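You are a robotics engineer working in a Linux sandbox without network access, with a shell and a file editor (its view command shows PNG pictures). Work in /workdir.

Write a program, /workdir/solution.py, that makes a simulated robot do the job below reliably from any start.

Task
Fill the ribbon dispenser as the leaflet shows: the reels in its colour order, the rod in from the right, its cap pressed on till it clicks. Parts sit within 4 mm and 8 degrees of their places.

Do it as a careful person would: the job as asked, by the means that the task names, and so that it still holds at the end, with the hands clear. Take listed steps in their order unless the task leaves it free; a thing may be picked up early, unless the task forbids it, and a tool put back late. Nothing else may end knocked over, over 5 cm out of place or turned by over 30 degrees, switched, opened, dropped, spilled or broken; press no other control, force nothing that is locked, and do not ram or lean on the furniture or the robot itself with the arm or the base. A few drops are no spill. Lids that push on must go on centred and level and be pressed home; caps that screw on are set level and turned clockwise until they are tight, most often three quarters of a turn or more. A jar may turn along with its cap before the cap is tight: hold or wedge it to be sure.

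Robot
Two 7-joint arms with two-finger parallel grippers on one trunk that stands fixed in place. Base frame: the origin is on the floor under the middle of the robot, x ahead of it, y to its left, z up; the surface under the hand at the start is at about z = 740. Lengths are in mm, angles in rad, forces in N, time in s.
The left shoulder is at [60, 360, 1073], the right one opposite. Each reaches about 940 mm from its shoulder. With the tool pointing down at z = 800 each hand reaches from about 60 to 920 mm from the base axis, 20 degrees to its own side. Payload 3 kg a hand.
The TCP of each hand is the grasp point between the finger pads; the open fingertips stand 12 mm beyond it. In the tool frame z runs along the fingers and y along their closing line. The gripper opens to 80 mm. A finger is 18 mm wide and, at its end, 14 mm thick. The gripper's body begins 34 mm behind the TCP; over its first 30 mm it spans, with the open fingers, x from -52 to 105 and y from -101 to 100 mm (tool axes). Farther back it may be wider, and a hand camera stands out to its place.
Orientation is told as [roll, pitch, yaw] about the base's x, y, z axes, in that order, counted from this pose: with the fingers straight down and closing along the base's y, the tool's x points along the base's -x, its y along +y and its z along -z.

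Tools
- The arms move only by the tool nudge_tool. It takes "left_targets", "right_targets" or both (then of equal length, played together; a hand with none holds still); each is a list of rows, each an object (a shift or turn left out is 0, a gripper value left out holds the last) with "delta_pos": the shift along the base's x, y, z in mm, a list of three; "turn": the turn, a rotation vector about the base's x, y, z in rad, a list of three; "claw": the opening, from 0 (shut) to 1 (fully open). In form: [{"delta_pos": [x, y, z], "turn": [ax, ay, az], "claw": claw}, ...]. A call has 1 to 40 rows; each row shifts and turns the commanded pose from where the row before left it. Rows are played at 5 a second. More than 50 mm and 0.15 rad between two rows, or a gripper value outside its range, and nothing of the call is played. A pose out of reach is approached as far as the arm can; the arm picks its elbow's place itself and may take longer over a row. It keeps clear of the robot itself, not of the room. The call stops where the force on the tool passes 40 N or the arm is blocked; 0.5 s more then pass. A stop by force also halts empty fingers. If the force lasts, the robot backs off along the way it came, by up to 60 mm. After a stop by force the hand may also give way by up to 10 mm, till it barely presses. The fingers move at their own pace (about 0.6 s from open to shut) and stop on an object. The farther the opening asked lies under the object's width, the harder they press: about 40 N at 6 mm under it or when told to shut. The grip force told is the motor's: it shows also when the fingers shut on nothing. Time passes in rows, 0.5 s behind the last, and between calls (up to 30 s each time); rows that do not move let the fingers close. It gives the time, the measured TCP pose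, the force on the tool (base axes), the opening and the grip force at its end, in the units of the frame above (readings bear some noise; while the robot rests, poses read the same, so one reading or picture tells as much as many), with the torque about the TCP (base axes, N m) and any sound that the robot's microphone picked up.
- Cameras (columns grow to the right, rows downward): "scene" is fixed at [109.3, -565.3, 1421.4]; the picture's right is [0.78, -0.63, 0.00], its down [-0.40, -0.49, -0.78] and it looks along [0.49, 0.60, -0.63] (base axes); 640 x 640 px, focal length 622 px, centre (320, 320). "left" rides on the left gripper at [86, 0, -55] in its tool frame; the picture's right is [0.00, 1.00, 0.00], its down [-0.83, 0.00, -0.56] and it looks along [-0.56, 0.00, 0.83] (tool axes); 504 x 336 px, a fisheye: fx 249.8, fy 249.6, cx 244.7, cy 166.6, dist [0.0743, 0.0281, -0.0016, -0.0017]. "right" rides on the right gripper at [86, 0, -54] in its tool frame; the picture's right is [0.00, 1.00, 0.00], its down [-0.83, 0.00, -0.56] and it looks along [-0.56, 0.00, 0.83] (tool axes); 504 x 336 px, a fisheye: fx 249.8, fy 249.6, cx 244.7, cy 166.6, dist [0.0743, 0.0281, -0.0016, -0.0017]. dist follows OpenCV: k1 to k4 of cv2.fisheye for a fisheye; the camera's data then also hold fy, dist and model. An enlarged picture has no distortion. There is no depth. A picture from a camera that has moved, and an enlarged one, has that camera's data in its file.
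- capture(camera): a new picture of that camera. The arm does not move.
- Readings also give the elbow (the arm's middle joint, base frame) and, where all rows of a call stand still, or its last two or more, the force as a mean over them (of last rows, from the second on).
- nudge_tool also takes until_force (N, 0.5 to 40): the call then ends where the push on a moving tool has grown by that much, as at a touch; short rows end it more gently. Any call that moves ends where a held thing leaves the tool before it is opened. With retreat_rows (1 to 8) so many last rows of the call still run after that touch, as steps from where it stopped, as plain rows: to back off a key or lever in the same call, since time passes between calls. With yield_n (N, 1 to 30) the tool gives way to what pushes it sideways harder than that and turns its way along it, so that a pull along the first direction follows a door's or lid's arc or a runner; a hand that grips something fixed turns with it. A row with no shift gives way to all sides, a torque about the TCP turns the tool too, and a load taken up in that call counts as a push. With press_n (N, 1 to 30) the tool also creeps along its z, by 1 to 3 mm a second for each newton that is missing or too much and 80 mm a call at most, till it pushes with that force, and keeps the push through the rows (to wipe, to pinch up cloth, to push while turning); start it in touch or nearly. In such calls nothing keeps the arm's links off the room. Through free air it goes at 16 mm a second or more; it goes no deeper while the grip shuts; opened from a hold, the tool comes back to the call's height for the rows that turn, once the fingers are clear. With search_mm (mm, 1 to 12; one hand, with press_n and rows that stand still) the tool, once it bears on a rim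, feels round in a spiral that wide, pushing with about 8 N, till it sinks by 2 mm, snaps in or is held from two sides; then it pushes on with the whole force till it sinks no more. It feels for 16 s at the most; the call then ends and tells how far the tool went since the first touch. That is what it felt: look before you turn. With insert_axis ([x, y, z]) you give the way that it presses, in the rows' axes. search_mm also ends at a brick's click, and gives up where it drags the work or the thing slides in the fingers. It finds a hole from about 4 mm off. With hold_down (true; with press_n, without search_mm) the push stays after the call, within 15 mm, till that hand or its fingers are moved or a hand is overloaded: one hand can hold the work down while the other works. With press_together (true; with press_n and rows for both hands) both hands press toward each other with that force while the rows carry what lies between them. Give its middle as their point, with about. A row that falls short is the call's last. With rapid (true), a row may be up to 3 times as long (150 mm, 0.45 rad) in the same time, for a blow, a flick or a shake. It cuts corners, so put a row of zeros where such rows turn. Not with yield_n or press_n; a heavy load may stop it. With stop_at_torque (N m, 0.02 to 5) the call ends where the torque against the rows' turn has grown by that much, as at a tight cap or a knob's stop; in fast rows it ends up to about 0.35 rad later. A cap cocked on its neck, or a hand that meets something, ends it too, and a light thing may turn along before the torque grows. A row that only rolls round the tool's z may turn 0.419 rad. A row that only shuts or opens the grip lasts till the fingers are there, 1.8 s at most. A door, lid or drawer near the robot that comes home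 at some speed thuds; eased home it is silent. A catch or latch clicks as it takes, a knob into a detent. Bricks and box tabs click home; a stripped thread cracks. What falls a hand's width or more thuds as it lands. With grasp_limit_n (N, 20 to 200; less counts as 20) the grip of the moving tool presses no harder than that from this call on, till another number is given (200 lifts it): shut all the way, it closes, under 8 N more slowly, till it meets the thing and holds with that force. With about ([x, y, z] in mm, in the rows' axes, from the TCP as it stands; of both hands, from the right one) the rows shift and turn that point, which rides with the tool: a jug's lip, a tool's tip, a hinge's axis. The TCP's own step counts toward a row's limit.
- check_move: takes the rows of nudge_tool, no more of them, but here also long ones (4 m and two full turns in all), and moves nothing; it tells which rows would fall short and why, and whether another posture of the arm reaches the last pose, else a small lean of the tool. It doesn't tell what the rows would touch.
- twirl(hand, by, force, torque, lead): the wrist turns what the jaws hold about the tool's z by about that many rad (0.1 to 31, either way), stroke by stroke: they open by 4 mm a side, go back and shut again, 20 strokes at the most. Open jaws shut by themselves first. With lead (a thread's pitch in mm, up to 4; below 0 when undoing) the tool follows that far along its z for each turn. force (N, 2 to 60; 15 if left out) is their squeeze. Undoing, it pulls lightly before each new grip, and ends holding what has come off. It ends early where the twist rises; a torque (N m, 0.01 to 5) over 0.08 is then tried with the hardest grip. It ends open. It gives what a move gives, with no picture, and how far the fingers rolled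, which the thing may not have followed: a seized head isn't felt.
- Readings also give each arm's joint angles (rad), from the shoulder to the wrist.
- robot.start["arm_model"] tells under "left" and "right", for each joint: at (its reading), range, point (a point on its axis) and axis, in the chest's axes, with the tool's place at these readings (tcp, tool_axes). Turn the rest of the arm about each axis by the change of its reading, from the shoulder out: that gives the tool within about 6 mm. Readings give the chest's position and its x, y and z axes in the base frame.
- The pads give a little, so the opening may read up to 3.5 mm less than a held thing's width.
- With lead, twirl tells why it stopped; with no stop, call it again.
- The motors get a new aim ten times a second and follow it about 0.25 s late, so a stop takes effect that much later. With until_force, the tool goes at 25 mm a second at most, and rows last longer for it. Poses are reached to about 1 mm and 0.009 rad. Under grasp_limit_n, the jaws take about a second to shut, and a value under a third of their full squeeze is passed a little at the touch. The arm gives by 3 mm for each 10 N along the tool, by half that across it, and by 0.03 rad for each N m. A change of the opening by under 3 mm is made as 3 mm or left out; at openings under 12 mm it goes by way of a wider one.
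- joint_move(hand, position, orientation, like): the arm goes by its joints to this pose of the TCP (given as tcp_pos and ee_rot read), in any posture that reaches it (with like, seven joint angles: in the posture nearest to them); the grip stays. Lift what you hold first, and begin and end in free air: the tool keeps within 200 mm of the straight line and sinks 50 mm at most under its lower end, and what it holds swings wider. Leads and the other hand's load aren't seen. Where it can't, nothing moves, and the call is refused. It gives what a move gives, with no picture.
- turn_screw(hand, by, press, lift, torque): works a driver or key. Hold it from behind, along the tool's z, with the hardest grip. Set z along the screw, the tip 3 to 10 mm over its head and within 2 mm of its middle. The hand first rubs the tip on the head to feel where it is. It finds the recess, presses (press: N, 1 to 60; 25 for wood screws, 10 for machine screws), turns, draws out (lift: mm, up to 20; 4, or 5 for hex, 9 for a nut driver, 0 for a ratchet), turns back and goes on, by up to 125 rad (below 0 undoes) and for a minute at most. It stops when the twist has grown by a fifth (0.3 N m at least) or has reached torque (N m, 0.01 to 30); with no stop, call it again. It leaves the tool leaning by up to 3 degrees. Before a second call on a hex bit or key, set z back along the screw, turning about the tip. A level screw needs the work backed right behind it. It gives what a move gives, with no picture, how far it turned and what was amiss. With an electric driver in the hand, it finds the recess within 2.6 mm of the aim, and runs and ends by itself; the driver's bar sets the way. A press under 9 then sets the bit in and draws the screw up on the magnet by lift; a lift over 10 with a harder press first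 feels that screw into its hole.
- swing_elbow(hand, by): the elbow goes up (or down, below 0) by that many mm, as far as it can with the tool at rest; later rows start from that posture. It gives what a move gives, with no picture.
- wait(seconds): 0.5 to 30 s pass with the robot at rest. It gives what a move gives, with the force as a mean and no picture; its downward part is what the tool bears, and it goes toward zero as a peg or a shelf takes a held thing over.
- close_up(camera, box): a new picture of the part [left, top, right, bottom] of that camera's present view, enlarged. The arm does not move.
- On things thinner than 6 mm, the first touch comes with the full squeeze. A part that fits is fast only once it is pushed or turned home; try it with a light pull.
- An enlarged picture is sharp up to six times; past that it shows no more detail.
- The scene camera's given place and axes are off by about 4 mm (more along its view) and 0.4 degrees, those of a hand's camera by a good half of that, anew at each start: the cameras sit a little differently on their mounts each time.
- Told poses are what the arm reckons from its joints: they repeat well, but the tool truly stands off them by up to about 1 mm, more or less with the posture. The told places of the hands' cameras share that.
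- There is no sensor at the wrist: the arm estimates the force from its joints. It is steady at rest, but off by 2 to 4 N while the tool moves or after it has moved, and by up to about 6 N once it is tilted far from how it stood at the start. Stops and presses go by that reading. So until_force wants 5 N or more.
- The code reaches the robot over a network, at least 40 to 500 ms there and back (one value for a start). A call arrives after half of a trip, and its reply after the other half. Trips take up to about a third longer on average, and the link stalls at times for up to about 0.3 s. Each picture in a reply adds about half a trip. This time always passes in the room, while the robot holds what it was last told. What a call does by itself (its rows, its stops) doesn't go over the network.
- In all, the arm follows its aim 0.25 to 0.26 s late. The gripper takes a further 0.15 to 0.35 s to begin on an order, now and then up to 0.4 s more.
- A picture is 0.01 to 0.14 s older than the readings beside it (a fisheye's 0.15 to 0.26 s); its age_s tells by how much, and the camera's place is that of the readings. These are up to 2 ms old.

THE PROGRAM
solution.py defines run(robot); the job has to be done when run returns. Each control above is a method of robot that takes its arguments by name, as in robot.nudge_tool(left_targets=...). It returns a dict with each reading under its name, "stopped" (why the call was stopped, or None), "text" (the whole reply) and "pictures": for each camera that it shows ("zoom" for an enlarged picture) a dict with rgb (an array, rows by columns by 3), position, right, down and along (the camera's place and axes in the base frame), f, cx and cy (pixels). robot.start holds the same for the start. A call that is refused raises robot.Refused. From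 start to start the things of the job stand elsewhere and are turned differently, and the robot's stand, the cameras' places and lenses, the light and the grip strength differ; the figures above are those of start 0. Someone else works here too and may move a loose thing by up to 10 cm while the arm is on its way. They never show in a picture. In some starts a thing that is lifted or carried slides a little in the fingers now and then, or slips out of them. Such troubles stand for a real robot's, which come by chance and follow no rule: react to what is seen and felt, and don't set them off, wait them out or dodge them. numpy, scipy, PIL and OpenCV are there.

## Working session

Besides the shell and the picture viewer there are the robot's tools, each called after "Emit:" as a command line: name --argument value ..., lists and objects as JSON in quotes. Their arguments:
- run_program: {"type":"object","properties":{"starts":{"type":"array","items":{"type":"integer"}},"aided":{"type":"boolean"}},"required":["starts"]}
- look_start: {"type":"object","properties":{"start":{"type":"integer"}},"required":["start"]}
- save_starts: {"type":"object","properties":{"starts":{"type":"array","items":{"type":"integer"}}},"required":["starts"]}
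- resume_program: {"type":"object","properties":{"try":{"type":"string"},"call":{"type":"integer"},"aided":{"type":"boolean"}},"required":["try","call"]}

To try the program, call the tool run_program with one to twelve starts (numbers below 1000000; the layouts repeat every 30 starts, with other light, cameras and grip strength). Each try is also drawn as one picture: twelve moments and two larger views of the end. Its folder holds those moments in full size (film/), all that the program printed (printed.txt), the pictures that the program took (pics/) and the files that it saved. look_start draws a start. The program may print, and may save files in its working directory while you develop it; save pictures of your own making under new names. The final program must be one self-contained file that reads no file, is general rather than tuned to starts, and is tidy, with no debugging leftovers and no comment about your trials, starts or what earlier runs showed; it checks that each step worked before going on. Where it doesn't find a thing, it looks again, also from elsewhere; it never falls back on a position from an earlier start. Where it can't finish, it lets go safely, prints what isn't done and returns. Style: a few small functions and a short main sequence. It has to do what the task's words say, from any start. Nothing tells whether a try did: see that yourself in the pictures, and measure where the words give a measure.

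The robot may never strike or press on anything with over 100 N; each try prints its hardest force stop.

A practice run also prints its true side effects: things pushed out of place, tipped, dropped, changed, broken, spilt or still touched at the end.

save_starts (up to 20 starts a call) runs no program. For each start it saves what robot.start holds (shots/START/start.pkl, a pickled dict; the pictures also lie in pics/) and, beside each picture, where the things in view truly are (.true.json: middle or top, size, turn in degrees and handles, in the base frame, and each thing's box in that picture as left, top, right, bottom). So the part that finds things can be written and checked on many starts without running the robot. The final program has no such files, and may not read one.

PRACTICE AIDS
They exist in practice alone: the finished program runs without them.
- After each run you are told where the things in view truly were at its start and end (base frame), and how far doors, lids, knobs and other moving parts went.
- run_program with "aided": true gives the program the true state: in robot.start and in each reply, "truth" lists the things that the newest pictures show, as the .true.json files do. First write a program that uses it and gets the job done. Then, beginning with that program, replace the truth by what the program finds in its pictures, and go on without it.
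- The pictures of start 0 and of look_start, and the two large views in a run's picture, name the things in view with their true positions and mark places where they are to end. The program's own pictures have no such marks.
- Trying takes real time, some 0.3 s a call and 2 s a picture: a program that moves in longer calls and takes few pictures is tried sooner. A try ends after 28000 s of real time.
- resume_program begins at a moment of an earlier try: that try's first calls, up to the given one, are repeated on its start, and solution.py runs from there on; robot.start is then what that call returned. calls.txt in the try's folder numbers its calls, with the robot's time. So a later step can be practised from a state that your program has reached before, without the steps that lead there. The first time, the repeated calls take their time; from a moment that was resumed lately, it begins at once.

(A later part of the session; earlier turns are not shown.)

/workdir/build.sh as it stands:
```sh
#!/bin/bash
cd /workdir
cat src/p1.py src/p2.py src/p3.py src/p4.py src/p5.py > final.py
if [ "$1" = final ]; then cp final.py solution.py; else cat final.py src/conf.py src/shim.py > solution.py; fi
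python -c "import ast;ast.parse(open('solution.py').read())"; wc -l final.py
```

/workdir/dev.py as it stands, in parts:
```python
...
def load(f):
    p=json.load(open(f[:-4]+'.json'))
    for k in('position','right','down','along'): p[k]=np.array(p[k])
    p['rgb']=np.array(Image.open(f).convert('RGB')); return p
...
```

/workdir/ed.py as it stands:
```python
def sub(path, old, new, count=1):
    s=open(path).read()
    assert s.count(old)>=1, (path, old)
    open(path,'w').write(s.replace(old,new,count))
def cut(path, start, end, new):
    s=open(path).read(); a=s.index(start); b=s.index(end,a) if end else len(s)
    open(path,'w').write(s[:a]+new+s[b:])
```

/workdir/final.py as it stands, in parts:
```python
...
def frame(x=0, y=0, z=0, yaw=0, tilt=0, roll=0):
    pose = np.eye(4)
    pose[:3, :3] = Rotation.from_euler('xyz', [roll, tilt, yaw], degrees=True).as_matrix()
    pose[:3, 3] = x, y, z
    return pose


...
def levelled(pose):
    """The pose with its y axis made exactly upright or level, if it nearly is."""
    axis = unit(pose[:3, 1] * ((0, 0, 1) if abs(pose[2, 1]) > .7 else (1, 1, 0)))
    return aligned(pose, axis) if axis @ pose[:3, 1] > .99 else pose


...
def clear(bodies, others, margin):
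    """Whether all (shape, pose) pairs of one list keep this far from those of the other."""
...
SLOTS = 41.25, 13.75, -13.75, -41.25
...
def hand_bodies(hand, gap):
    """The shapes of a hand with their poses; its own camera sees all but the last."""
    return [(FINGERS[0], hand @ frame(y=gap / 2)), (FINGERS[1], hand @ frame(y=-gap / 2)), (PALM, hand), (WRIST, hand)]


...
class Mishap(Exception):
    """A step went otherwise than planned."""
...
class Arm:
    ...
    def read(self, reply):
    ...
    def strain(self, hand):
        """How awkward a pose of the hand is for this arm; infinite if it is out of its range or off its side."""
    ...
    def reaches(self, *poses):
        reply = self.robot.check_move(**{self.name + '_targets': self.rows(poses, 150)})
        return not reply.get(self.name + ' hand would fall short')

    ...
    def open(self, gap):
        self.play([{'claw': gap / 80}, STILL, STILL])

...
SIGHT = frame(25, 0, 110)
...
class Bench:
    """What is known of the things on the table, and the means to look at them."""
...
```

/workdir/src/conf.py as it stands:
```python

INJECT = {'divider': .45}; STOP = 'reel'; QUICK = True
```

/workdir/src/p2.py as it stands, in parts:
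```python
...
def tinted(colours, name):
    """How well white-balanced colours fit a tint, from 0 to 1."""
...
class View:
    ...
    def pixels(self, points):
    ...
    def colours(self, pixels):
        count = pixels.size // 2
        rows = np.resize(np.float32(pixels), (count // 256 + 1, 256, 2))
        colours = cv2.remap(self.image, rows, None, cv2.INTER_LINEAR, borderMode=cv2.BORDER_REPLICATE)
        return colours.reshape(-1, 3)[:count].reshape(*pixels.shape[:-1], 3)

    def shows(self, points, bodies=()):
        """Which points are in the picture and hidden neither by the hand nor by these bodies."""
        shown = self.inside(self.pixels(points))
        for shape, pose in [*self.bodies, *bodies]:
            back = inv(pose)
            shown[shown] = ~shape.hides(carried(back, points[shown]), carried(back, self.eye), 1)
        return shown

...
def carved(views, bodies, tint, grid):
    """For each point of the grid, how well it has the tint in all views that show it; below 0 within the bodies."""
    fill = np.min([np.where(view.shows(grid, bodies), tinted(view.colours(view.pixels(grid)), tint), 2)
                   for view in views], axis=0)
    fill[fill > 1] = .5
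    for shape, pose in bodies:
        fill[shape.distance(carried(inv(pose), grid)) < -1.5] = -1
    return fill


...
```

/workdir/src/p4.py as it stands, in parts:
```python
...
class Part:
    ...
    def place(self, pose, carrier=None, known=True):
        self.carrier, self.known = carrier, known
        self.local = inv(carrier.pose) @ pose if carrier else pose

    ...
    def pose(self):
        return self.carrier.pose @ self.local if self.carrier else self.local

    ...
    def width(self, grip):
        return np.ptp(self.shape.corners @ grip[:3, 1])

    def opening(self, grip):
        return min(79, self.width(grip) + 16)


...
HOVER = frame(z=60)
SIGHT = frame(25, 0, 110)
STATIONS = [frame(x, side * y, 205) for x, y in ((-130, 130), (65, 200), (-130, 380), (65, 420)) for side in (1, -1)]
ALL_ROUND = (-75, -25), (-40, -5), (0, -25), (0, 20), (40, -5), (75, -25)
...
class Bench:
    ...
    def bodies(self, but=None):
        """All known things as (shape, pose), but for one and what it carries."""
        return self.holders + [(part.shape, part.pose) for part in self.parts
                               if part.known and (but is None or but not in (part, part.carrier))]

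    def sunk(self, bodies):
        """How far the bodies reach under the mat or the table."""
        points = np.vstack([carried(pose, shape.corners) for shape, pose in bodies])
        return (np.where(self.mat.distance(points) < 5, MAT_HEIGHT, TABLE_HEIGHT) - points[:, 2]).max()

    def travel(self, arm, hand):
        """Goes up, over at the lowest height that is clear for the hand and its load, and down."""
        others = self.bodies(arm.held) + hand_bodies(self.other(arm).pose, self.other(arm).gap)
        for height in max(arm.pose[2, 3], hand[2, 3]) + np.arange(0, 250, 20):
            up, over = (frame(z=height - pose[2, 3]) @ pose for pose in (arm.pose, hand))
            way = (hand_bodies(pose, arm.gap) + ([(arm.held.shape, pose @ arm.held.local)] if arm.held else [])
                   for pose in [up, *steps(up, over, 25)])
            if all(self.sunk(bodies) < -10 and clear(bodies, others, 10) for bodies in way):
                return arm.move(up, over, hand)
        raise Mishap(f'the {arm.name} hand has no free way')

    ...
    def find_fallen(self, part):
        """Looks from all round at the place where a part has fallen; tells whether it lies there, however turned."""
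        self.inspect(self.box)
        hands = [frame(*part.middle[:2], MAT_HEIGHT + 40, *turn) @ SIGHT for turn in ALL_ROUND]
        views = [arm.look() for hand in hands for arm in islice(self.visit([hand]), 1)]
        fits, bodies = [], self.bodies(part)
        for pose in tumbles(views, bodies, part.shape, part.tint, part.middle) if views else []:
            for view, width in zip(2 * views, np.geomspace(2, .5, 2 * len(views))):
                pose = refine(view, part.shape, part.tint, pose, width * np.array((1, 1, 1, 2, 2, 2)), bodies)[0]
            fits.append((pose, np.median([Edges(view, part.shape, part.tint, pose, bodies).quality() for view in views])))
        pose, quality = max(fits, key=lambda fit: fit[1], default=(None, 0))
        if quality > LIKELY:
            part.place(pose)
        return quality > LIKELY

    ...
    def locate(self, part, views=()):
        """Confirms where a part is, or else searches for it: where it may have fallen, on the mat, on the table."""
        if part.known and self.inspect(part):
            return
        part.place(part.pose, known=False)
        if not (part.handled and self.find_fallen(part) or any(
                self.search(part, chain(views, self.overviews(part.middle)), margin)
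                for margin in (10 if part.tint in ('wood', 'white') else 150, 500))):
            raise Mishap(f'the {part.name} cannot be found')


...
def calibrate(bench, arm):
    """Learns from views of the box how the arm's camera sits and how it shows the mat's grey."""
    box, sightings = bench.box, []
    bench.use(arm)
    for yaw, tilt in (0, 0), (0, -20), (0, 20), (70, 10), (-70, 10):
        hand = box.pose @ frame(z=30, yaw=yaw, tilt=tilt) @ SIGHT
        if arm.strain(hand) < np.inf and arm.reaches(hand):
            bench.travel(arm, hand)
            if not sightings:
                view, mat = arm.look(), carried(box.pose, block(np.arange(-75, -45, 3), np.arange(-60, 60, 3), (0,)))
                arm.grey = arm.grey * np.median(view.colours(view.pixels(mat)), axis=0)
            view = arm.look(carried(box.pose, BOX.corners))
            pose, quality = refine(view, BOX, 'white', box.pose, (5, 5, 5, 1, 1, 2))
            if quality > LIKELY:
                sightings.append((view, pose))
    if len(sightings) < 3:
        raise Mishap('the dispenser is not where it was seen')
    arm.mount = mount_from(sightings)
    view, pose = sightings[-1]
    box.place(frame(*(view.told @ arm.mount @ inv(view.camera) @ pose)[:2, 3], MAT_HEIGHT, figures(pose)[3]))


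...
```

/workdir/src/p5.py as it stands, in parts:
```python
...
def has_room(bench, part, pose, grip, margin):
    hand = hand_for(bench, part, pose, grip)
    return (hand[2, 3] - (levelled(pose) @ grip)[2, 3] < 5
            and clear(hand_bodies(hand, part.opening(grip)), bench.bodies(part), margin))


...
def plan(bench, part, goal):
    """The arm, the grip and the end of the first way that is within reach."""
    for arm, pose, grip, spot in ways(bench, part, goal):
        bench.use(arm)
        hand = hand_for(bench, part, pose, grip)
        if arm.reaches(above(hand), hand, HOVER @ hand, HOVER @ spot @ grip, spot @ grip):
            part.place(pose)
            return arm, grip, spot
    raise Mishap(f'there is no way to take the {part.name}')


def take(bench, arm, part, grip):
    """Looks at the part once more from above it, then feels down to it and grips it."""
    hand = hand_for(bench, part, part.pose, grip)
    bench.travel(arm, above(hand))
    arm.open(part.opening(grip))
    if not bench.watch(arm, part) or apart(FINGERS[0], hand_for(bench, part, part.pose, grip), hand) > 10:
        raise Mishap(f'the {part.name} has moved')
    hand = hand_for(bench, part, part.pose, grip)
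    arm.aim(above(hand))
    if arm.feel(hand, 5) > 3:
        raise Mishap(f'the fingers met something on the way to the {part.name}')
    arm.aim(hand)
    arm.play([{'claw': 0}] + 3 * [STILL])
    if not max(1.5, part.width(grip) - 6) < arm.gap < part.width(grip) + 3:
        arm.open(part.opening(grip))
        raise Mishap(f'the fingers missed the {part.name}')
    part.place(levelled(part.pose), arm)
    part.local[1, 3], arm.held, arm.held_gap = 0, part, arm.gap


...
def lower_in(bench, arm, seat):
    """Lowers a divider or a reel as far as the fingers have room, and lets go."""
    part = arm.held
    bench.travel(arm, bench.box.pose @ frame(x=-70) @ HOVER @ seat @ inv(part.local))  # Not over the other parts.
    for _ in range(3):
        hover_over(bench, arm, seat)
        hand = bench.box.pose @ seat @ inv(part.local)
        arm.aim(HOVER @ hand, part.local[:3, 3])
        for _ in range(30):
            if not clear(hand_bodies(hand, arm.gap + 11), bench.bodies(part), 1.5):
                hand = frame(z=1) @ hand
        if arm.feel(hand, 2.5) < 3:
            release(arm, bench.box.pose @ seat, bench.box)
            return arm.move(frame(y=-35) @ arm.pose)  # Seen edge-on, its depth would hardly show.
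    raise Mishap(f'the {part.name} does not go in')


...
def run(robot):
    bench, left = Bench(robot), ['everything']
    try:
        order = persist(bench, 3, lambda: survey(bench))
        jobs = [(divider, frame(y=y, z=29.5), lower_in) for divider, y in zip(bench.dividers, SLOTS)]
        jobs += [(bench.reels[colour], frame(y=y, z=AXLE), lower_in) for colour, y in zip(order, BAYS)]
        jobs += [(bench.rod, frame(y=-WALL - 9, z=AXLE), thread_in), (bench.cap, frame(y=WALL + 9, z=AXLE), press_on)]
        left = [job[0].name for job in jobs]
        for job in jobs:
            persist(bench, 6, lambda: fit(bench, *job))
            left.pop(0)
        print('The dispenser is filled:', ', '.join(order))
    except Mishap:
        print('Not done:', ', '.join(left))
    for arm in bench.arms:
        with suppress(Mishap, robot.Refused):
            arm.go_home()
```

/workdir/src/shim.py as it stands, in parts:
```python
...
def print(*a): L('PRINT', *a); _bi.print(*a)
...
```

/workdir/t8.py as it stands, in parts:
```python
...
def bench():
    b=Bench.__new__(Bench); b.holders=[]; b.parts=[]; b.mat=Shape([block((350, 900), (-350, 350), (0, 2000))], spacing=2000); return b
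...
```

```bash
cd /workdir && cat > t21.py <<'EOF'
import json,pickle,numpy as np
from final import *
class R: pass
for s in range(30):
    T={}
    for c in ['scene','left','right']:
        for t in json.load(open(f'shots/{s}/pics/000_{c}.true.json'))['things']:
            T[t['name']]=t
    r=R(); r.start=pickle.load(open(f'shots/{s}/start.pkl','rb'))
    b=Bench(r); t=T['ribbon dispenser']; box=frame(*t['centre'][:2],748,0)
    out=[]
    for arm in b.arms:
        arm.home[1,3]=box[1,3]+400*arm.side
        out.append(''.join('x' if arm.strain(box@frame(z=30,yaw=y,tilt=t)@SIGHT)<np.inf else '.' for y,t in [(0, 0), (0, -20), (0, 20), (70, 10), (-70, 10),(60,-15),(-60,-15),(0,-35),(35,0),(-35,0)]))
    print(s,np.round(box[:2,3]),out)
EOF
python t21.py; cat runs/016_start2/log.txt | sed -n 60,110p | cut -c1-200
```

```text
0 [660. -25.] ['xx.xxxxxxx', 'xx.xxxxxxx']
1 [610.  75.] ['xxxxxxxxxx', 'xx.xxxxxxx']
2 [660.  25.] ['xx.xxxxxxx', 'xx.xxxxxxx']
3 [710. -25.] ['xx.x.xxxxx', 'xx.xxxxxxx']
4 [560.  25.] ['xxxxxxxxxx', 'xxxxxxxxxx']
5 [510.  75.] ['xxxxxxxxxx', 'xxxxxxxxxx']
6 [ 560. -125.] ['xxxxxxxxxx', 'xxxxxxxxxx']
7 [ 660. -125.] ['xx.x.xxxxx', 'xxxxxxxxxx']
8 [ 560. -125.] ['xxxxxxxxxx', 'xxxxxxxxxx']
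9 [610. -75.] ['xx.xxxxxxx', 'xxxxxxxxxx']
10 [560.  75.] ['xxxxxxxxxx', 'xxxxxxxxxx']
11 [560.  75.] ['xxxxxxxxxx', 'xxxxxxxxxx']
12 [610. -25.] ['xxxxxxxxxx', 'xxxxxxxxxx']
13 [660.  25.] ['xx.xxxxxxx', 'xx.xxxxxxx']
14 [510.  75.] ['xxxxxxxxxx', 'xxxxxxxxxx']
15 [560. -75.] ['xxxxxxxxxx', 'xxxxxxxxxx']
16 [710. -75.] ['.x.x.xxxx.', 'xx.xxxxxxx']
17 [610. -25.] ['xxxxxxxxxx', 'xxxxxxxxxx']
18 [510. -25.] ['xxxxxxxxxx', 'xxxxxxxxxx']
19 [660.  25.] ['xx.xxxxxxx', 'xx.xxxxxxx']
20 [660. -75.] ['xx.x.xxxxx', 'xxxxxxxxxx']
21 [610. -75.] ['xx.xxxxxxx', 'xxxxxxxxxx']
22 [710.  25.] ['xx.xxxxxxx', 'xx..xxxxxx']
23 [560. -25.] ['xxxxxxxxxx', 'xxxxxxxxxx']
24 [610. -75.] ['xx.xxxxxxx', 'xxxxxxxxxx']
25 [710.  25.] ['xx.xxxxxxx', 'xx..xxxxxx']
26 [710.  75.] ['xx.xxxxxxx', '.x..xxxx.x']
27 [560.  75.] ['xxxxxxxxxx', 'xxxxxxxxxx']
28 [ 510. -125.] ['xxxxxxxxxx', 'xxxxxxxxxx']
29 [710.  25.] ['xx.xxxxxxx', 'xx..xxxxxx']
[106 t215 cpu23] watch left ok pic 106 dispenser white q 0.87 at [658.7  25.  748.4  -0.1  -0.    0. ] moved 1.2 err [-1.3  0.   0.4] (y-90.0 t0)
[107 t215 cpu23] hold pic 107 divider wood q 0.92 at [659.5  67.1 836.9  -0.1  -0.2  -0.2] moved 0.5 err [-1.5  0.1  0.9] (y-90.0 t0)
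[107 t215 cpu23]   grip [ 0.2 -0.2 19.8  0.1  0.1  0.3] gap 3.7
[108 t218 cpu23]   aim [-0.2 -0.2  0.1] [ 0.  -0.1  0.2]
[109 t223 cpu23]   feel left 0.0 [-0.4  0.1 -0.4] F [-1.7  0.7  0.7]
[109 t223 cpu23] release [658.6  66.2 803.4   0.   -0.1   0.1] F [-1.7  0.7  0.7]
[111 t226 cpu23] locate dispenser
[112 t226 cpu23] watch left ok pic 112 dispenser white q 0.88 at [659.   24.6 748.3  -0.1  -0.    0. ] moved 0.4 err [-1.  -0.4  0.3] (y-90.0 t0)
[112 t226 cpu23] locate divider
[113 t226 cpu23] watch left ok pic 113 divider wood q 0.92 at [658.   65.9 779.7  -0.2   0.9  -0. ] moved 2.3 err [-3.  -0.1  2.7] (y-90.0 t0)
[113 t226 cpu23] SEATED divider [-1.1 41.3 31.4 -0.1  0.9 -0. ] apart 2.3
[114 t226 cpu23] PLAN divider left hand [533.5 221.1 792.   -0.1   0.    0. ] to [659.   38.4 797.3  -0.1  -0.    0. ] final
[117 t232 cpu23] watch left ok pic 117 divider wood q 0.89 at [533.4 221.1 772.9  -0.1  -0.2   0. ] moved 0.5 err [-1.6  0.1  1.9] (y-90.0 t0)
[120 t236 cpu23]   aim [-0.3  0.  -0.4] [-0.   0.3 -0.2]
[121 t239 cpu23]   feel left 0.0 [ 0.3 -0.4 -0.4] F [-0.1  1.6  0.5]
[122 t241 cpu23]   aim [-0.1  0.1  0.2] [ 0.1 -0.1  0. ]
[123 t243 cpu23] took divider gap 3.7 [533.3 221.2 792.6   0.   -0.3   0. ]
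[125 t246 cpu23] watch left ok pic 125 dispenser white q 0.88 at [658.8  24.7 748.3  -0.1  -0.    0. ] moved 0.2 err [-1.2 -0.3  0.3] (y-90.0 t0)
[126 t246 cpu23] hold pic 126 divider wood q 0.90 at [658.1  38.4 837.6  -0.1  -0.5  -0.3] moved 0.5 err [-1.9  0.4  0.6] (y-90.0 t0)
[126 t246 cpu23]   grip [ 0.3  0.2 20.1  0.1 -0.   0.2] gap 3.7
[127 t248 cpu23]   aim [-0.   0.2 -0.2] [0.1 0.2 0.1]
[128 t253 cpu23]   feel left 0.0 [ 0.  -0.1 -0.6] F [-1.1  0.6 -0.5]
[128 t253 cpu23] release [659.2  38.5 807.3   0.    0.   -0.2] F [-1.1  0.6 -0.5]
[130 t257 cpu23] locate dispenser
[131 t257 cpu23] watch left ok pic 131 dispenser white q 0.91 at [659.5  25.  748.2  -0.2  -0.    0. ] moved 0.8 err [-0.5  0.   0.2] (y-90.0 t0)
[131 t257 cpu23] locate divider
[132 t257 cpu23] watch left ok pic 132 divider wood q 0.87 at [657.1  38.4 780.6  -0.3   2.   -0. ] moved 4.1 err [-3.9  0.4  3.6] (y-90.0 t0)
[132 t257 cpu23] SEATED divider [-2.4 13.3 32.4 -0.1  2.  -0. ] apart 4.1
[133 t257 cpu23] PLAN divider left hand [533.5 263.  792.   -0.1  -0.    0. ] to [659.4  11.3 797.2  -0.2  -0.    0. ] final
[136 t263 cpu23] watch left ok pic 136 divider wood q 0.89 at [533.2 263.  772.8  -0.1  -0.1  -0. ] moved 0.4 err [-1.8  0.   1.8] (y-90.0 t0)
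[140 t269 cpu23]   aim [-0.6 -0.4  0.5] [0.1 0.1 0.2]
[141 t272 cpu23]   feel left 0.0 [ 0.   0.1 -1.1] F [-2.6  1.2 -0.7]
[145 t277 cpu23]   aim [-0.2 -0.1  0.5] [ 0.2 -0.  -0.1]
[146 t280 cpu23] took divider gap 3.7 [532.9 262.9 792.7   0.1  -0.2  -0.1]
[148 t284 cpu23] watch left ok pic 148 dispenser white q 0.90 at [659.5  25.  748.4  -0.2  -0.    0. ] moved 0.3 err [-0.5 -0.   0.4] (y-90.0 t0)
[149 t284 cpu23] hold pic 149 divider wood q 0.91 at [659.7  11.4 837.4  -0.7   0.    0.2] moved 0.3 err [-1.3  0.4  1.4] (y-90.0 t0)
[149 t284 cpu23]   grip [-0.5  0.2 20.1  0.4  0.1 -0.1] gap 3.7
[152 t289 cpu23]   aim [0.2 0.2 0.3] [ 0.1 -0.   0.2]
[153 t294 cpu23]   feel left 0.0 [-0.2 -0.6  0.2] F [-1.3  0.6  1. ]
[153 t294 cpu23] release [658.8  10.8 810.3   0.2  -0.1  -0.4] F [-1.3  0.6  1. ]
[155 t297 cpu23] locate dispenser
[156 t297 cpu23] watch left ok pic 156 dispenser white q 0.92 at [659.5  24.7 748.   -0.2  -0.   -0. ] moved 0.4 err [-0.5 -0.3 -0. ] (y-90.0 t0)
[156 t297 cpu23] locate divider
[157 t297 cpu23] watch left ok pic 157 divider wood q 0.87 at [656.6  10.7 780.7  -0.1   2.2  -0.1] moved 4.7 err [-3.4 -0.3  3.7] (y-90.0 t0)
[157 t297 cpu23] MISHAP in plan there is no way to take the divider
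[157 t297 cpu23] MISHAP in fit there is no way to take the divider
[157 t297 cpu23] PRINT Mishap: there is no way to take the divider
[157 t297 cpu23] locate dispenser
[158 t297 cpu23] watch left ok pic 158 dispenser white q 0.92 at [659.5  24.7 748.1  -0.2  -0.   -0. ] moved 0.1 err [-0.5 -0.3  0.1] (y-90.0 t0)
[158 t297 cpu23] locate divider
[159 t297 cpu23] watch left ok pic 159 divider wood q 0.82 at [656.   10.7 781.3  -0.1   2.9  -0.1] moved 0.9 err [-4.  -0.3  4.3] (y-90.0 t0)
```

View /workdir/runs/016_start10/film.png

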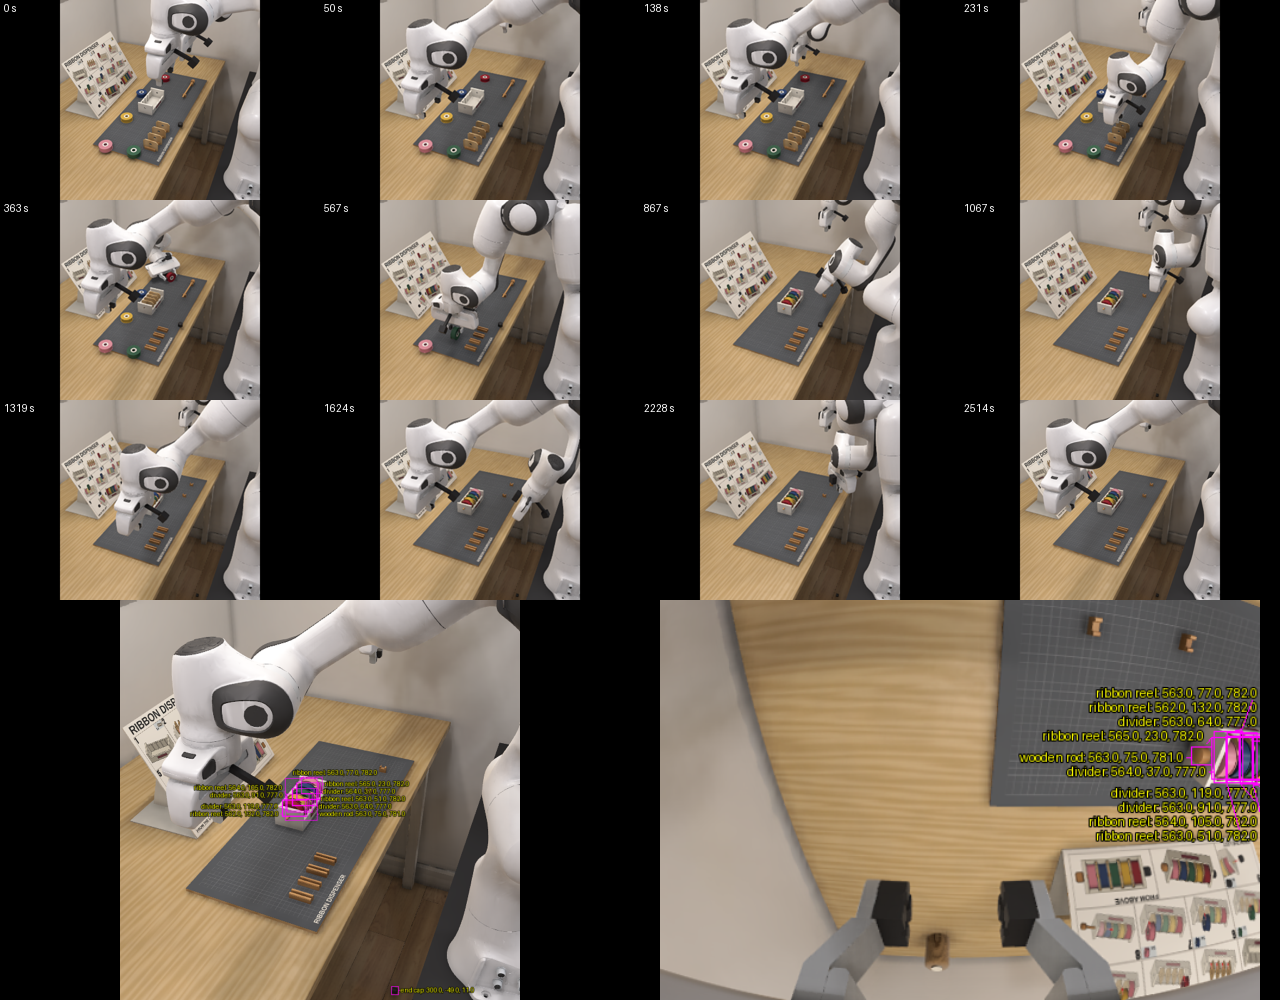

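```bash
cd /workdir && grep -n -B12 -A3 "cap slipped" runs/016_start10/log.txt | cut -c1-260 | head -40; python - <<'EOF'
import pickle,numpy as np,glob,re
for run in ['013_start1','015_start1','015_start12','016_start10','016_start6','016_start7']:
    L=open(f'/workdir/runs/{run}/log.txt').read().split('\n')
    try: M=pickle.load(open(f'/workdir/runs/{run}/moves.pkl','rb'))
    except Exception as e: print(run,e); continue
    for l in L:
        if 'PRINT' in l and 'slipped' in l:
            n=int(l[1:].split()[0]); i=[k for k,m in enumerate(M) if m[0]<=n][-1]
            print(run,l[:80]); print('   from',M[i-1][3],'to',M[i][3],'rows',len(M[i][2]),M[i][5][:150] if M[i][5] else None)
EOF
```

```text
329-[465 t859 cpu30] locate dispenser
330-[466 t859 cpu30] watch right ok pic 466 dispenser white q 0.94 at [563.6  77.2 747.5   0.4  -0.   -0.1] moved 1.4 err [ 0.6 -0.8 -0.5] (y-90.0 t0)
331-[466 t859 cpu30] locate rod
332-[467 t859 cpu30] watch right ok pic 467 rod wood q 0.93 at [564.5  -6.7 781.5   0.4  -0.    1.9] moved 5.6 err [ 0.9 -0.7  3.2] (y-72.0 t90)
333-[467 t859 cpu30] SEATED rod [  0.3 -83.9  33.9  -0.    0.    1.9] apart 5.6
334-[470 t872 cpu30] PLAN cap left hand [374.3 167.8 764.9  60.6 -29.    0. ] to [562.9 168.8 781.5  90.4  61.    0. ] final
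335-[473 t879 cpu31] watch left ok pic 473 cap black q 0.91 0.93 0.76 0.66 at [373.8 168.2 757.9 -17.8   0.1  90. ] moved 2.2 err [-0.2  0.2  0.9] (y60.0 t0)
336-[475 t883 cpu31]   aim [ 0.1 -0.3 -0.3] [ 0.1 -0.2 -0.1]
337-[476 t886 cpu31]   feel left 0.0 [ 0.4 -0.   0.3] F [ 2.4  2.7 -1.1]
338-[480 t892 cpu31]   aim [0.5 0.1 0.6] [-0.1  0.2  0.3]
339-[481 t894 cpu31] took cap gap 21.2 [374.3 168.3 766.   60.5 -28.8   0.3]
340-[482 t896 cpu31] nudge_tool ['left_targets'] heard: thud | stopped in row 7 (left hand): the held thing left the tool; the commanded pose is now the measured one ('left', [396.8, 171.3, 841.0], [2.3, 3.4, -1.0], 0.0)
341:[482 t896 cpu31] MISHAP in travel the cap slipped from the fingers
342:[482 t896 cpu31] MISHAP in fit the cap slipped from the fingers
343:[482 t896 cpu31] PRINT Mishap: the cap slipped from the fingers
344-[482 t896 cpu31] locate cap
345-[483 t896 cpu31] search pic 483 cap black q 0.22 0.41 0.36 0.32 at [438.4 244.9 758.9  60.5  -1.1  -1.7] moved 1.8 err [168.4  58.9 747.9] (y97.0 t90)
346-[484 t896 cpu31] watch left FAIL pic 484 cap black q 0.36 0.28 0.26 0.26 at [ 430.9  234.5  768.3   -1.6   -0.9 -120.8] moved 16.6 err [144.9 161.5 757.3] (y-83.0 t90)
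013_start1 [191 t371 cpu35] PRINT Trying again: the red reel slipped from the fingers
   from [644.6, -183.3, 764.7] to [643.8, -184.0, 796.8] rows 25 stopped in row 13 (right hand): the held thing left the tool; the commanded pose is now the measured one
015_start1 [244 t492 cpu40] PRINT Mishap: the yellow reel slipped from the fingers
   from [679.9, 266.8, 765.4] to [579.3, 246.3, 797.2] rows 23 stopped in row 18 (left hand): the held thing left the tool; the commanded pose is now the measured one
015_start12 [368 t660 cpu49] PRINT Mishap: the blue reel slipped from the fingers
   from [682.5, -197.7, 765.1] to [655.3, -202.0, 816.8] rows 31 stopped in row 14 (right hand): the held thing left the tool; the commanded pose is now the measured one
016_start10 [482 t896 cpu31] PRINT Mishap: the cap slipped from the fingers
   from [374.3, 168.3, 766.0] to [396.8, 171.3, 841.0] rows 25 stopped in row 7 (left hand): the held thing left the tool; the commanded pose is now the measured one
016_start6 [229 t406 cpu24] PRINT Mishap: the red reel slipped from the fingers
   from [538.9, -422.0, 804.3] to [538.6, -414.9, 870.1] rows 23 stopped in row 4 (right hand): the held thing left the tool; the commanded pose is now the measured one
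016_start6 [240 t422 cpu25] PRINT Mishap: the red reel slipped from the fingers
   from [537.3, -421.3, 804.4] to [547.5, -265.3, 870.4] rows 23 stopped in row 11 (right hand): the held thing left the tool; the commanded pose is now the measured one
016_start7 [314 t592 cpu26] PRINT Mishap: the green reel slipped from the fingers
   from [619.5, 182.5, 804.8] to [629.6, 94.7, 888.4] rows 17 stopped in row 7 (left hand): the held thing left the tool; the commanded pose is now the measured one
```

```bash
cd /workdir && cat > e4.py <<'EOF'
from ed import *
sub('src/p4.py', """    for yaw, tilt in (0, 0), (0, -20), (0, 20), (70, 10), (-70, 10):
        hand = box.pose @ frame(z=30, yaw=yaw, tilt=tilt) @ SIGHT
        if arm.strain(hand) < np.inf and arm.reaches(hand):""",
"""    for yaw, tilt in (0, 0), (0, -20), (0, 20), (70, 10), (-70, 10), (-60, -15), (60, -15), (0, -35):
        hand = box.pose @ frame(z=30, yaw=yaw, tilt=tilt) @ SIGHT
        if len(sightings) < 5 and arm.strain(hand) < np.inf and arm.reaches(hand):""")
sub('src/p5.py', """    return (hand[2, 3] - (levelled(pose) @ grip)[2, 3] < 5
            and clear(hand_bodies(hand, part.opening(grip)), bench.bodies(part), margin))""",
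"""    bodies = hand_bodies(hand, part.opening(grip)) + hand_bodies(hand, part.width(grip))[:2]
    return hand[2, 3] - (levelled(pose) @ grip)[2, 3] < 6 and clear(bodies, bench.bodies(part), margin)""")
sub('src/p5.py', "arm.gap < part.width(grip) + 3:", "arm.gap < part.width(grip) + 1.5:")
sub('src/p4.py', '''        """Goes up, over at the lowest height that is clear for the hand and its load, and down."""''',
 '''        """Goes up, over at the lowest height that is clear, and on to the pose; a load is carried low."""''')
sub('src/p4.py', "for height in max(arm.pose[2, 3], hand[2, 3]) + np.arange(0, 250, 20):",
 "for height in max(arm.pose[2, 3], 0 if arm.held else hand[2, 3]) + np.arange(0, 300, 12):")
sub('src/p4.py', "self.sunk(bodies) < -10 and", "self.sunk(bodies) < -18 and")
sub('src/p5.py', "frame(x=-70) @ HOVER", "frame(x=-85) @ HOVER")
sub('src/p5.py', "    raise Mishap(f'there is no way to take the {part.name}')",
 "    part.place(part.pose, known=False)\n    raise Mishap(f'there is no way to take the {part.name}')")
sub('src/p5.py', "        jobs = [(divider, frame(y=y, z=29.5), lower_in) for divider, y in zip(bench.dividers, SLOTS)]",
 "        dividers = sorted(bench.dividers, key=lambda divider: norm(divider.middle - bench.box.middle))\n        jobs = [(divider, frame(y=y, z=29.5), lower_in) for divider, y in zip(dividers, SLOTS)]")
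sub('src/p4.py', "SIGHT = frame(25, 0, 110)\n", "SIGHT, WIDE_SIGHT = frame(25, 0, 110), frame(-5, 0, 160)\n")
sub('src/p4.py', "MAT_HEIGHT + 40, *turn) @ SIGHT for turn", "MAT_HEIGHT + 25, *turn) @ WIDE_SIGHT for turn")
sub('src/p2.py', """    fill = np.min([np.where(view.shows(grid, bodies), tinted(view.colours(view.pixels(grid)), tint), 2)
                   for view in views], axis=0)
    fill[fill > 1] = .5
""", """    shown = np.array([view.shows(grid, bodies) for view in views])
    fill = np.where(shown, [tinted(view.colours(view.pixels(grid)), tint) for view in views], 1).min(0)
    fill *= np.interp(shown.sum(0), (0, 1, 4), (.4, .4, 1))
""")
EOF
python e4.py; grep -h "took" runs/01[5-8]*/log.txt | awk '{print $5, $6, $7, $8}' | sed 's/\[.*//' | sed -E 's/^(red|yellow|green|blue|pink) //' | sort | uniq -c | awk '{printf "%s:%s×%s ", $2,$4,$1}'; echo; cat ov.py | head -60
```

```text
cap:21.0×1 cap:21.1×4 cap:21.2×9 cap:21.3×1 cap:21.4×1 divider:3.2×1 divider:3.4×3 divider:3.5×19 divider:3.6×33 divider:3.7×22 divider:3.8×6 divider:4.0×1 divider:6.9×1 divider:62.7×2 divider:62.9×3 divider:63.0×1 divider:63.3×1 reel:19.4×21 reel:19.5×25 reel:19.6×22 reel:54.7×2 reel:54.8×5 reel:54.9×7 reel:55.0×21 reel:55.1×9 reel:55.2×18 reel:55.3×1 reel:55.4×5 reel:55.5×1 reel:55.6×1 reel:57.4×1 reel:57.5×2 reel:57.8×2 rod:20.5×6 rod:20.6×1 rod:20.7×2 rod:20.8×14 rod:20.9×1 
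"""ov.py RUN n n n ... : overlays of logged fits"""
import sys,pickle,glob,json
from dev import save,load
exec(open('/workdir/final.py').read())
np.set_printoptions(precision=2,suppress=True,linewidth=200)
def fits(run): return pickle.load(open(glob.glob(f'/workdir/runs/{run}/fits.pkl')[0],'rb'))
def picfile(run,n):
    d=glob.glob(f'/workdir/runs/{run}')[0]
    calls=[int(l.split()[0]) for l in open(d+'/calls.txt') if l.split()[-1] in('capture','close_up')]
    files=sorted((f for f in glob.glob(d+'/pics/*.png') if '/000_' not in f),key=lambda f:int(f.split('/')[-1].split('_')[0]))
    return files[calls.index(n)]
def viewof(run,f):
    v=View(load(picfile(run,f['n'])),f['mount'],f['grey'],[(eval(a),b) for a,b in f['hand']]); return v
def bod(f): return [(eval(a),b) for a,b in f['bodies']]
def draw(view,shape,pose,bodies=(),k=1,tint='white'):
    im=cv2.resize(view.lens['rgb'],None,fx=k,fy=k,interpolation=cv2.INTER_CUBIC)
    e=Edges(view,shape,tint,pose,bodies)
    for u,o in zip((e.pixels+.5)*k-.5,e.outline): cv2.circle(im,tuple((u*16).astype(int)),16,(0,255,0) if o else (255,0,255),-1,cv2.LINE_AA,4)
    return im
if __name__=='__main__':
    run=sys.argv[1]; F=fits(run); ims=[]
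    for n in map(int,sys.argv[2:]):
        ff=[f for f in F if f['n']==n]
        if not ff: ims.append(load(picfile(run,n))['rgb']); continue
        f=ff[-1]; im=draw(viewof(run,f),eval(f['shape']),f['p'],bod(f))
        cv2.putText(im,'%d %s %.2f'%(n,f['shape'],f['q']),(4,16),0,.55,(255,0,0),2); ims.append(im)
    save(ims,'/workdir/v/m.png',3)
```

```bash
cd /workdir && for r in 016_start12 016_start3 016_start7 016_start6; do echo == $r; grep -m1 -B12 -A8 "MISHAP in check_hold" runs/$r/log.txt | cut -c1-210; done
```

```text
== 016_start12
[261 t476 cpu26] locate dispenser
[262 t476 cpu26] watch left ok pic 262 dispenser white q 0.93 at [613.8 -26.3 748.4   0.1  -0.   -0. ] moved 0.7 err [ 0.8 -0.3  0.4] (y-90.0 t0)
[262 t476 cpu26] locate yellow reel
[263 t476 cpu26] watch left ok pic 263 reel yellow q 0.82 at [614.5   0.6 782.7   0.   -5.2  -0.3] moved 1.0 err [ 0.5 -0.4  0.7] (y0.0 t90)
[263 t476 cpu26] SEATED yellow reel [ 0.8 26.9 34.3 -0.1 -0.  -0.3] apart 0.8
[264 t476 cpu26] PLAN green reel left hand [648.4 335.6 764.1  -0.1 -28.   -0. ] to [585.6 263.2 777.   30.   62.    0. ] regrasp
[267 t482 cpu26] watch left ok pic 267 reel green q 0.83 at [649.7 335.4 757.2 -94.2 -12.5  90.8] moved 0.4 err [ 0.7 -0.6  1.2] (y-133.0 t12)
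[268 t484 cpu26]   aim [ 0.5 -0.   0.1] [ 0.1 -0.2 -0.1]
[269 t487 cpu26]   feel left 0.0 [-0.  -0.1 -0.1] F [ 0.  -2.   0.6]
[270 t488 cpu26]   aim [-0.  -0.2 -0. ] [-0.2  0.2  0. ]
[271 t490 cpu26] took green reel gap 57.5 [648.7 335.2 764.   -0.4 -27.9   0.2]
[273 t496 cpu27] check_hold pic 273 reel green q 0.28 0.31 0.29 0.29 at [577.8 260.4 793.4 -57.4   0.3   1.5] moved 9.5 err [-1.2  0.4 -3.6] (y-48.0 t90)
[273 t496 cpu27] MISHAP in check_hold the green reel does not sit in the fingers as it should
[273 t496 cpu27] MISHAP in fit the green reel does not sit in the fingers as it should
[273 t496 cpu27] PRINT Mishap: the green reel does not sit in the fingers as it should
[275 t502 cpu27] check_hold pic 275 reel green q 0.25 0.30 0.29 0.29 at [ 581.6  258.4  777.2 -119.7   -2.6   88.9] moved 8.5 err [ 3.6 -1.6  1.2] (y-163.0 t13)
[275 t502 cpu27] MISHAP in check_hold the green reel does not sit in the fingers as it should
[275 t502 cpu27] PRINT While putting down: the green reel does not sit in the fingers as it should
[276 t504 cpu27] nudge_tool ['left_targets'] stopped in row 6 (left hand): the force on the tool changed by as much as was asked; the commanded pose now li ('left', [578.5, 260.4, 772.1], [0.2, -2.2, 1.6], 57.5
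[276 t504 cpu27]   feel left 32.1 [ 0.8  0.7 32.1] F [ 0.2 -2.2  1.6]
[276 t504 cpu27] release [578.5 260.4 772.1 -30.1 -27.6   0.2] F [ 0.2 -2.2  1.6]
== 016_start3
[279 t472 cpu25] locate dispenser
[280 t472 cpu25] watch left ok pic 280 dispenser white q 0.88 at [710.9 -27.1 748.4  -0.4  -0.    0. ] moved 0.4 err [-0.2 -1.1  0.4] (y-90.0 t0)
[280 t472 cpu25] locate yellow reel
[281 t472 cpu25] watch left ok pic 281 reel yellow q 0.77 at [708.1   0.6 783.   -0.5   3.   -0.1] moved 3.1 err [-0.9 -1.4  1. ] (y180.0 t90)
[281 t472 cpu25] SEATED yellow reel [-2.9 27.7 34.6 -0.1 -0.  -0.1] apart 3.0
[282 t472 cpu25] PLAN green reel left hand [699.7 330.6 764.1   0.6 -28.   -0. ] to [663.2 285.6 777.   60.   62.    0. ] regrasp
[285 t478 cpu26] watch left ok pic 285 reel green q 0.84 at [700.9 330.7 757.5 -84.5 -14.3  88.6] moved 0.3 err [-0.1 -1.3  0.5] (y-95.0 t14)
[289 t483 cpu26]   aim [-0.2 -0.1  0.3] [0.4 0.1 0. ]
[290 t487 cpu26]   feel left 0.0 [ 0.5 -0.3  0.5] F [ 0.3 -0.3 -0.4]
[292 t489 cpu26]   aim [ 0.1 -0.3 -0. ] [-0.3 -0.1  0.1]
[293 t491 cpu26] took green reel gap 57.8 [700.  330.6 764.2   0.3 -28.1   0.3]
[295 t496 cpu26] check_hold pic 295 reel green q 0.28 0.26 0.26 0.25 at [659.7 276.  798.3 -26.6   0.2  -3. ] moved 5.3 err [-0.3 -3.   2.3] (y-15.0 t90)
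[295 t496 cpu26] MISHAP in check_hold the green reel does not sit in the fingers as it should
[295 t496 cpu26] MISHAP in fit the green reel does not sit in the fingers as it should
[295 t496 cpu26] PRINT Mishap: the green reel does not sit in the fingers as it should
[297 t503 cpu26] check_hold pic 297 reel green q 0.32 0.27 0.26 0.25 at [ 684.4  258.7  776.2 -119.9   -1.2   85.7] moved 5.2 err [ 4.4 -2.3 -0.8] (y-126.0 t14)
[297 t503 cpu26] MISHAP in check_hold the green reel does not sit in the fingers as it should
[297 t503 cpu26] PRINT While putting down: the green reel does not sit in the fingers as it should
[298 t506 cpu26] nudge_tool ['left_targets'] stopped in row 6 (left hand): the force on the tool changed by as much as was asked; the commanded pose now li ('left', [679.5, 261.2, 772.1], [-0.7, -0.3, -0.6], 57
[298 t506 cpu26]   feel left 32.1 [ 0.1  0.3 32.1] F [-0.7 -0.3 -0.6]
[298 t506 cpu26] release [679.5 261.2 772.1 -30.4 -27.7   0.5] F [-0.7 -0.3 -0.6]
== 016_start7
[269 t505 cpu24] locate dispenser
[270 t505 cpu24] watch left ok pic 270 dispenser white q 0.87 at [ 663.2 -126.7  748.    -0.5   -0.     0. ] moved 0.2 err [ 1.1 -1.7  0. ] (y-90.0 t0)
[270 t505 cpu24] locate yellow reel
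[271 t505 cpu24] watch left ok pic 271 reel yellow q 0.70 at [664.6 -99.2 782.3  -1.  -11.4  -0.2] moved 1.3 err [ 0.6 -1.2  0.3] (y179.0 t90)
[271 t505 cpu24] SEATED yellow reel [ 1.2 27.5 34.3 -0.6 -0.  -0.2] apart 1.3
[272 t505 cpu24] PLAN green reel left hand [605.8 231.8 764.1   2.1 -28.   -0. ] to [623.2 185.6 777.   60.   62.    0. ] regrasp
[275 t512 cpu24] watch left ok pic 275 reel green q 0.83 at [607.2 231.5 757.2 -80.1 -13.6  87.5] moved 0.7 err [ 0.2 -1.5  1.2] (y-169.0 t14)
[276 t514 cpu24]   aim [ 0.1 -0.2 -0. ] [ 0.  -0.   0.2]
[277 t517 cpu24]   feel left 0.0 [ 0.2 -0.3  0.4] F [0.  0.6 0.2]
[278 t518 cpu24]   aim [ 0.4  0.2 -0.2] [ 0.2  0.3 -0.2]
[279 t520 cpu24] took green reel gap 57.4 [606.6 231.6 763.8   2.3 -27.7  -0.3]
[281 t526 cpu24] check_hold pic 281 reel green q 0.26 0.32 0.29 0.28 at [618.8 177.6 789.9 -29.3  -0.4  35.3] moved 8.4 err [-1.2 -2.4 -6.1] (y-13.0 t90)
[281 t526 cpu24] MISHAP in check_hold the green reel does not sit in the fingers as it should
[281 t526 cpu24] MISHAP in fit the green reel does not sit in the fingers as it should
[281 t526 cpu24] PRINT Mishap: the green reel does not sit in the fingers as it should
[283 t533 cpu25] check_hold pic 283 reel green q 0.31 0.31 0.30 0.30 at [ 626.1  155.9  776.6 -120.4    0.2   85.2] moved 8.6 err [ 7.1 -3.1 -1.4] (y159.0 t11)
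[283 t533 cpu25] MISHAP in check_hold the green reel does not sit in the fingers as it should
[283 t533 cpu25] PRINT While putting down: the green reel does not sit in the fingers as it should
[284 t536 cpu25] nudge_tool ['left_targets'] stopped in row 7 (left hand): the force on the tool changed by as much as was asked; the commanded pose now li ('left', [619.0, 160.1, 770.5], [-0.3, 1.4, 1.5], 57.0
[284 t536 cpu25]   feel left 30.5 [ 0.3  0.2 30.5] F [-0.3  1.4  1.5]
[284 t536 cpu25] release [619.  160.1 770.5 -30.  -27.7  -0.2] F [-0.3  1.4  1.5]
== 016_start6
[336 t597 cpu28] watch left ok pic 336 dispenser white q 0.88 at [ 564.3 -124.5  748.6    0.5   -0.1   -0. ] moved 0.2 err [1.3 0.5 0.6] (y-90.0 t0)
[336 t597 cpu28] locate green reel
[337 t597 cpu28] watch left ok pic 337 reel green q 0.68 at [ 562.9 -125.   783.4    0.3   -1.     0.1] moved 1.7 err [-0.1 -0.   1.4] (y0.0 t90)
[337 t597 cpu28] SEATED green reel [-1.4 -0.5 34.9 -0.2  0.   0.1] apart 1.7
[339 t606 cpu29] untwist left [1.225, -0.328, -1.012, 2.396, -0.34, 0.953, 0.44] [0.105, -0.175, 0.077, 2.409, 0.016, 0.906, 0.166] None
[340 t606 cpu29] PLAN blue reel right hand [ 616.6 -313.1  764.9   -0.2  -28.     0. ] to [ 603.2 -325.6  777.   -60.    62.     0. ] regrasp
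[343 t612 cpu29] watch right ok pic 343 reel blue q 0.87 at [ 617.5 -312.9  758.5  -93.    -0.1   90.1] moved 0.4 err [-0.5  0.1  0.5] (y-22.0 t0)
[347 t618 cpu29]   aim [-0.3  0.4 -0.8] [-0.3 -0.  -0.2]
[348 t621 cpu29]   feel left 0.0 [-0.3 -0.   1.2] F [-0.6 -1.7  0.8]
[350 t623 cpu29]   aim [-0.   0.1 -0.1] [0.2 0.1 0.1]
[351 t625 cpu29] took blue reel gap 55.0 [ 616.5 -312.8  764.8    0.   -27.9    0. ]
[353 t631 cpu29] check_hold pic 353 reel blue q 0.36 0.34 0.31 0.19 at [ 594.3 -309.5  794.7 -151.3   -0.4   -6.4] moved 16.0 err [ 1.3 -0.5 -0.3] (y-161.0 t94)
[353 t631 cpu29] MISHAP in check_hold the blue reel does not sit in the fingers as it should
[353 t631 cpu29] MISHAP in fit the blue reel does not sit in the fingers as it should
[353 t631 cpu29] PRINT Mishap: the blue reel does not sit in the fingers as it should
[355 t637 cpu29] check_hold pic 355 reel blue q 0.38 0.34 0.30 0.28 at [ 601.5 -320.   764.9  -90.2    1.1   83.1] moved 16.0 err [0.5 0.  0.9] (y-22.0 t5)
[355 t637 cpu29] MISHAP in check_hold the blue reel does not sit in the fingers as it should
[355 t637 cpu29] PRINT While putting down: the blue reel does not sit in the fingers as it should
[356 t640 cpu29] nudge_tool ['right_targets'] stopped in row 4 (right hand): the force on the tool changed by as much as was asked; the commanded pose now l ('right', [600.1, -319.8, 778.2], [-1.9, -3.1, -0.1],
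[356 t640 cpu29]   feel left 38.2 [ 0.9  0.4 38.2] F [-1.9 -3.1 -0.1]
[356 t640 cpu29] release [ 600.1 -319.8  778.2    0.1  -27.7    0.2] F [-1.9 -3.1 -0.1]
```

```bash
cd /workdir && printf '\n\nINJECT = {}; STOP = None; QUICK = True\n' > src/conf.py && ./build.sh
```

```text
1194 final.py
```

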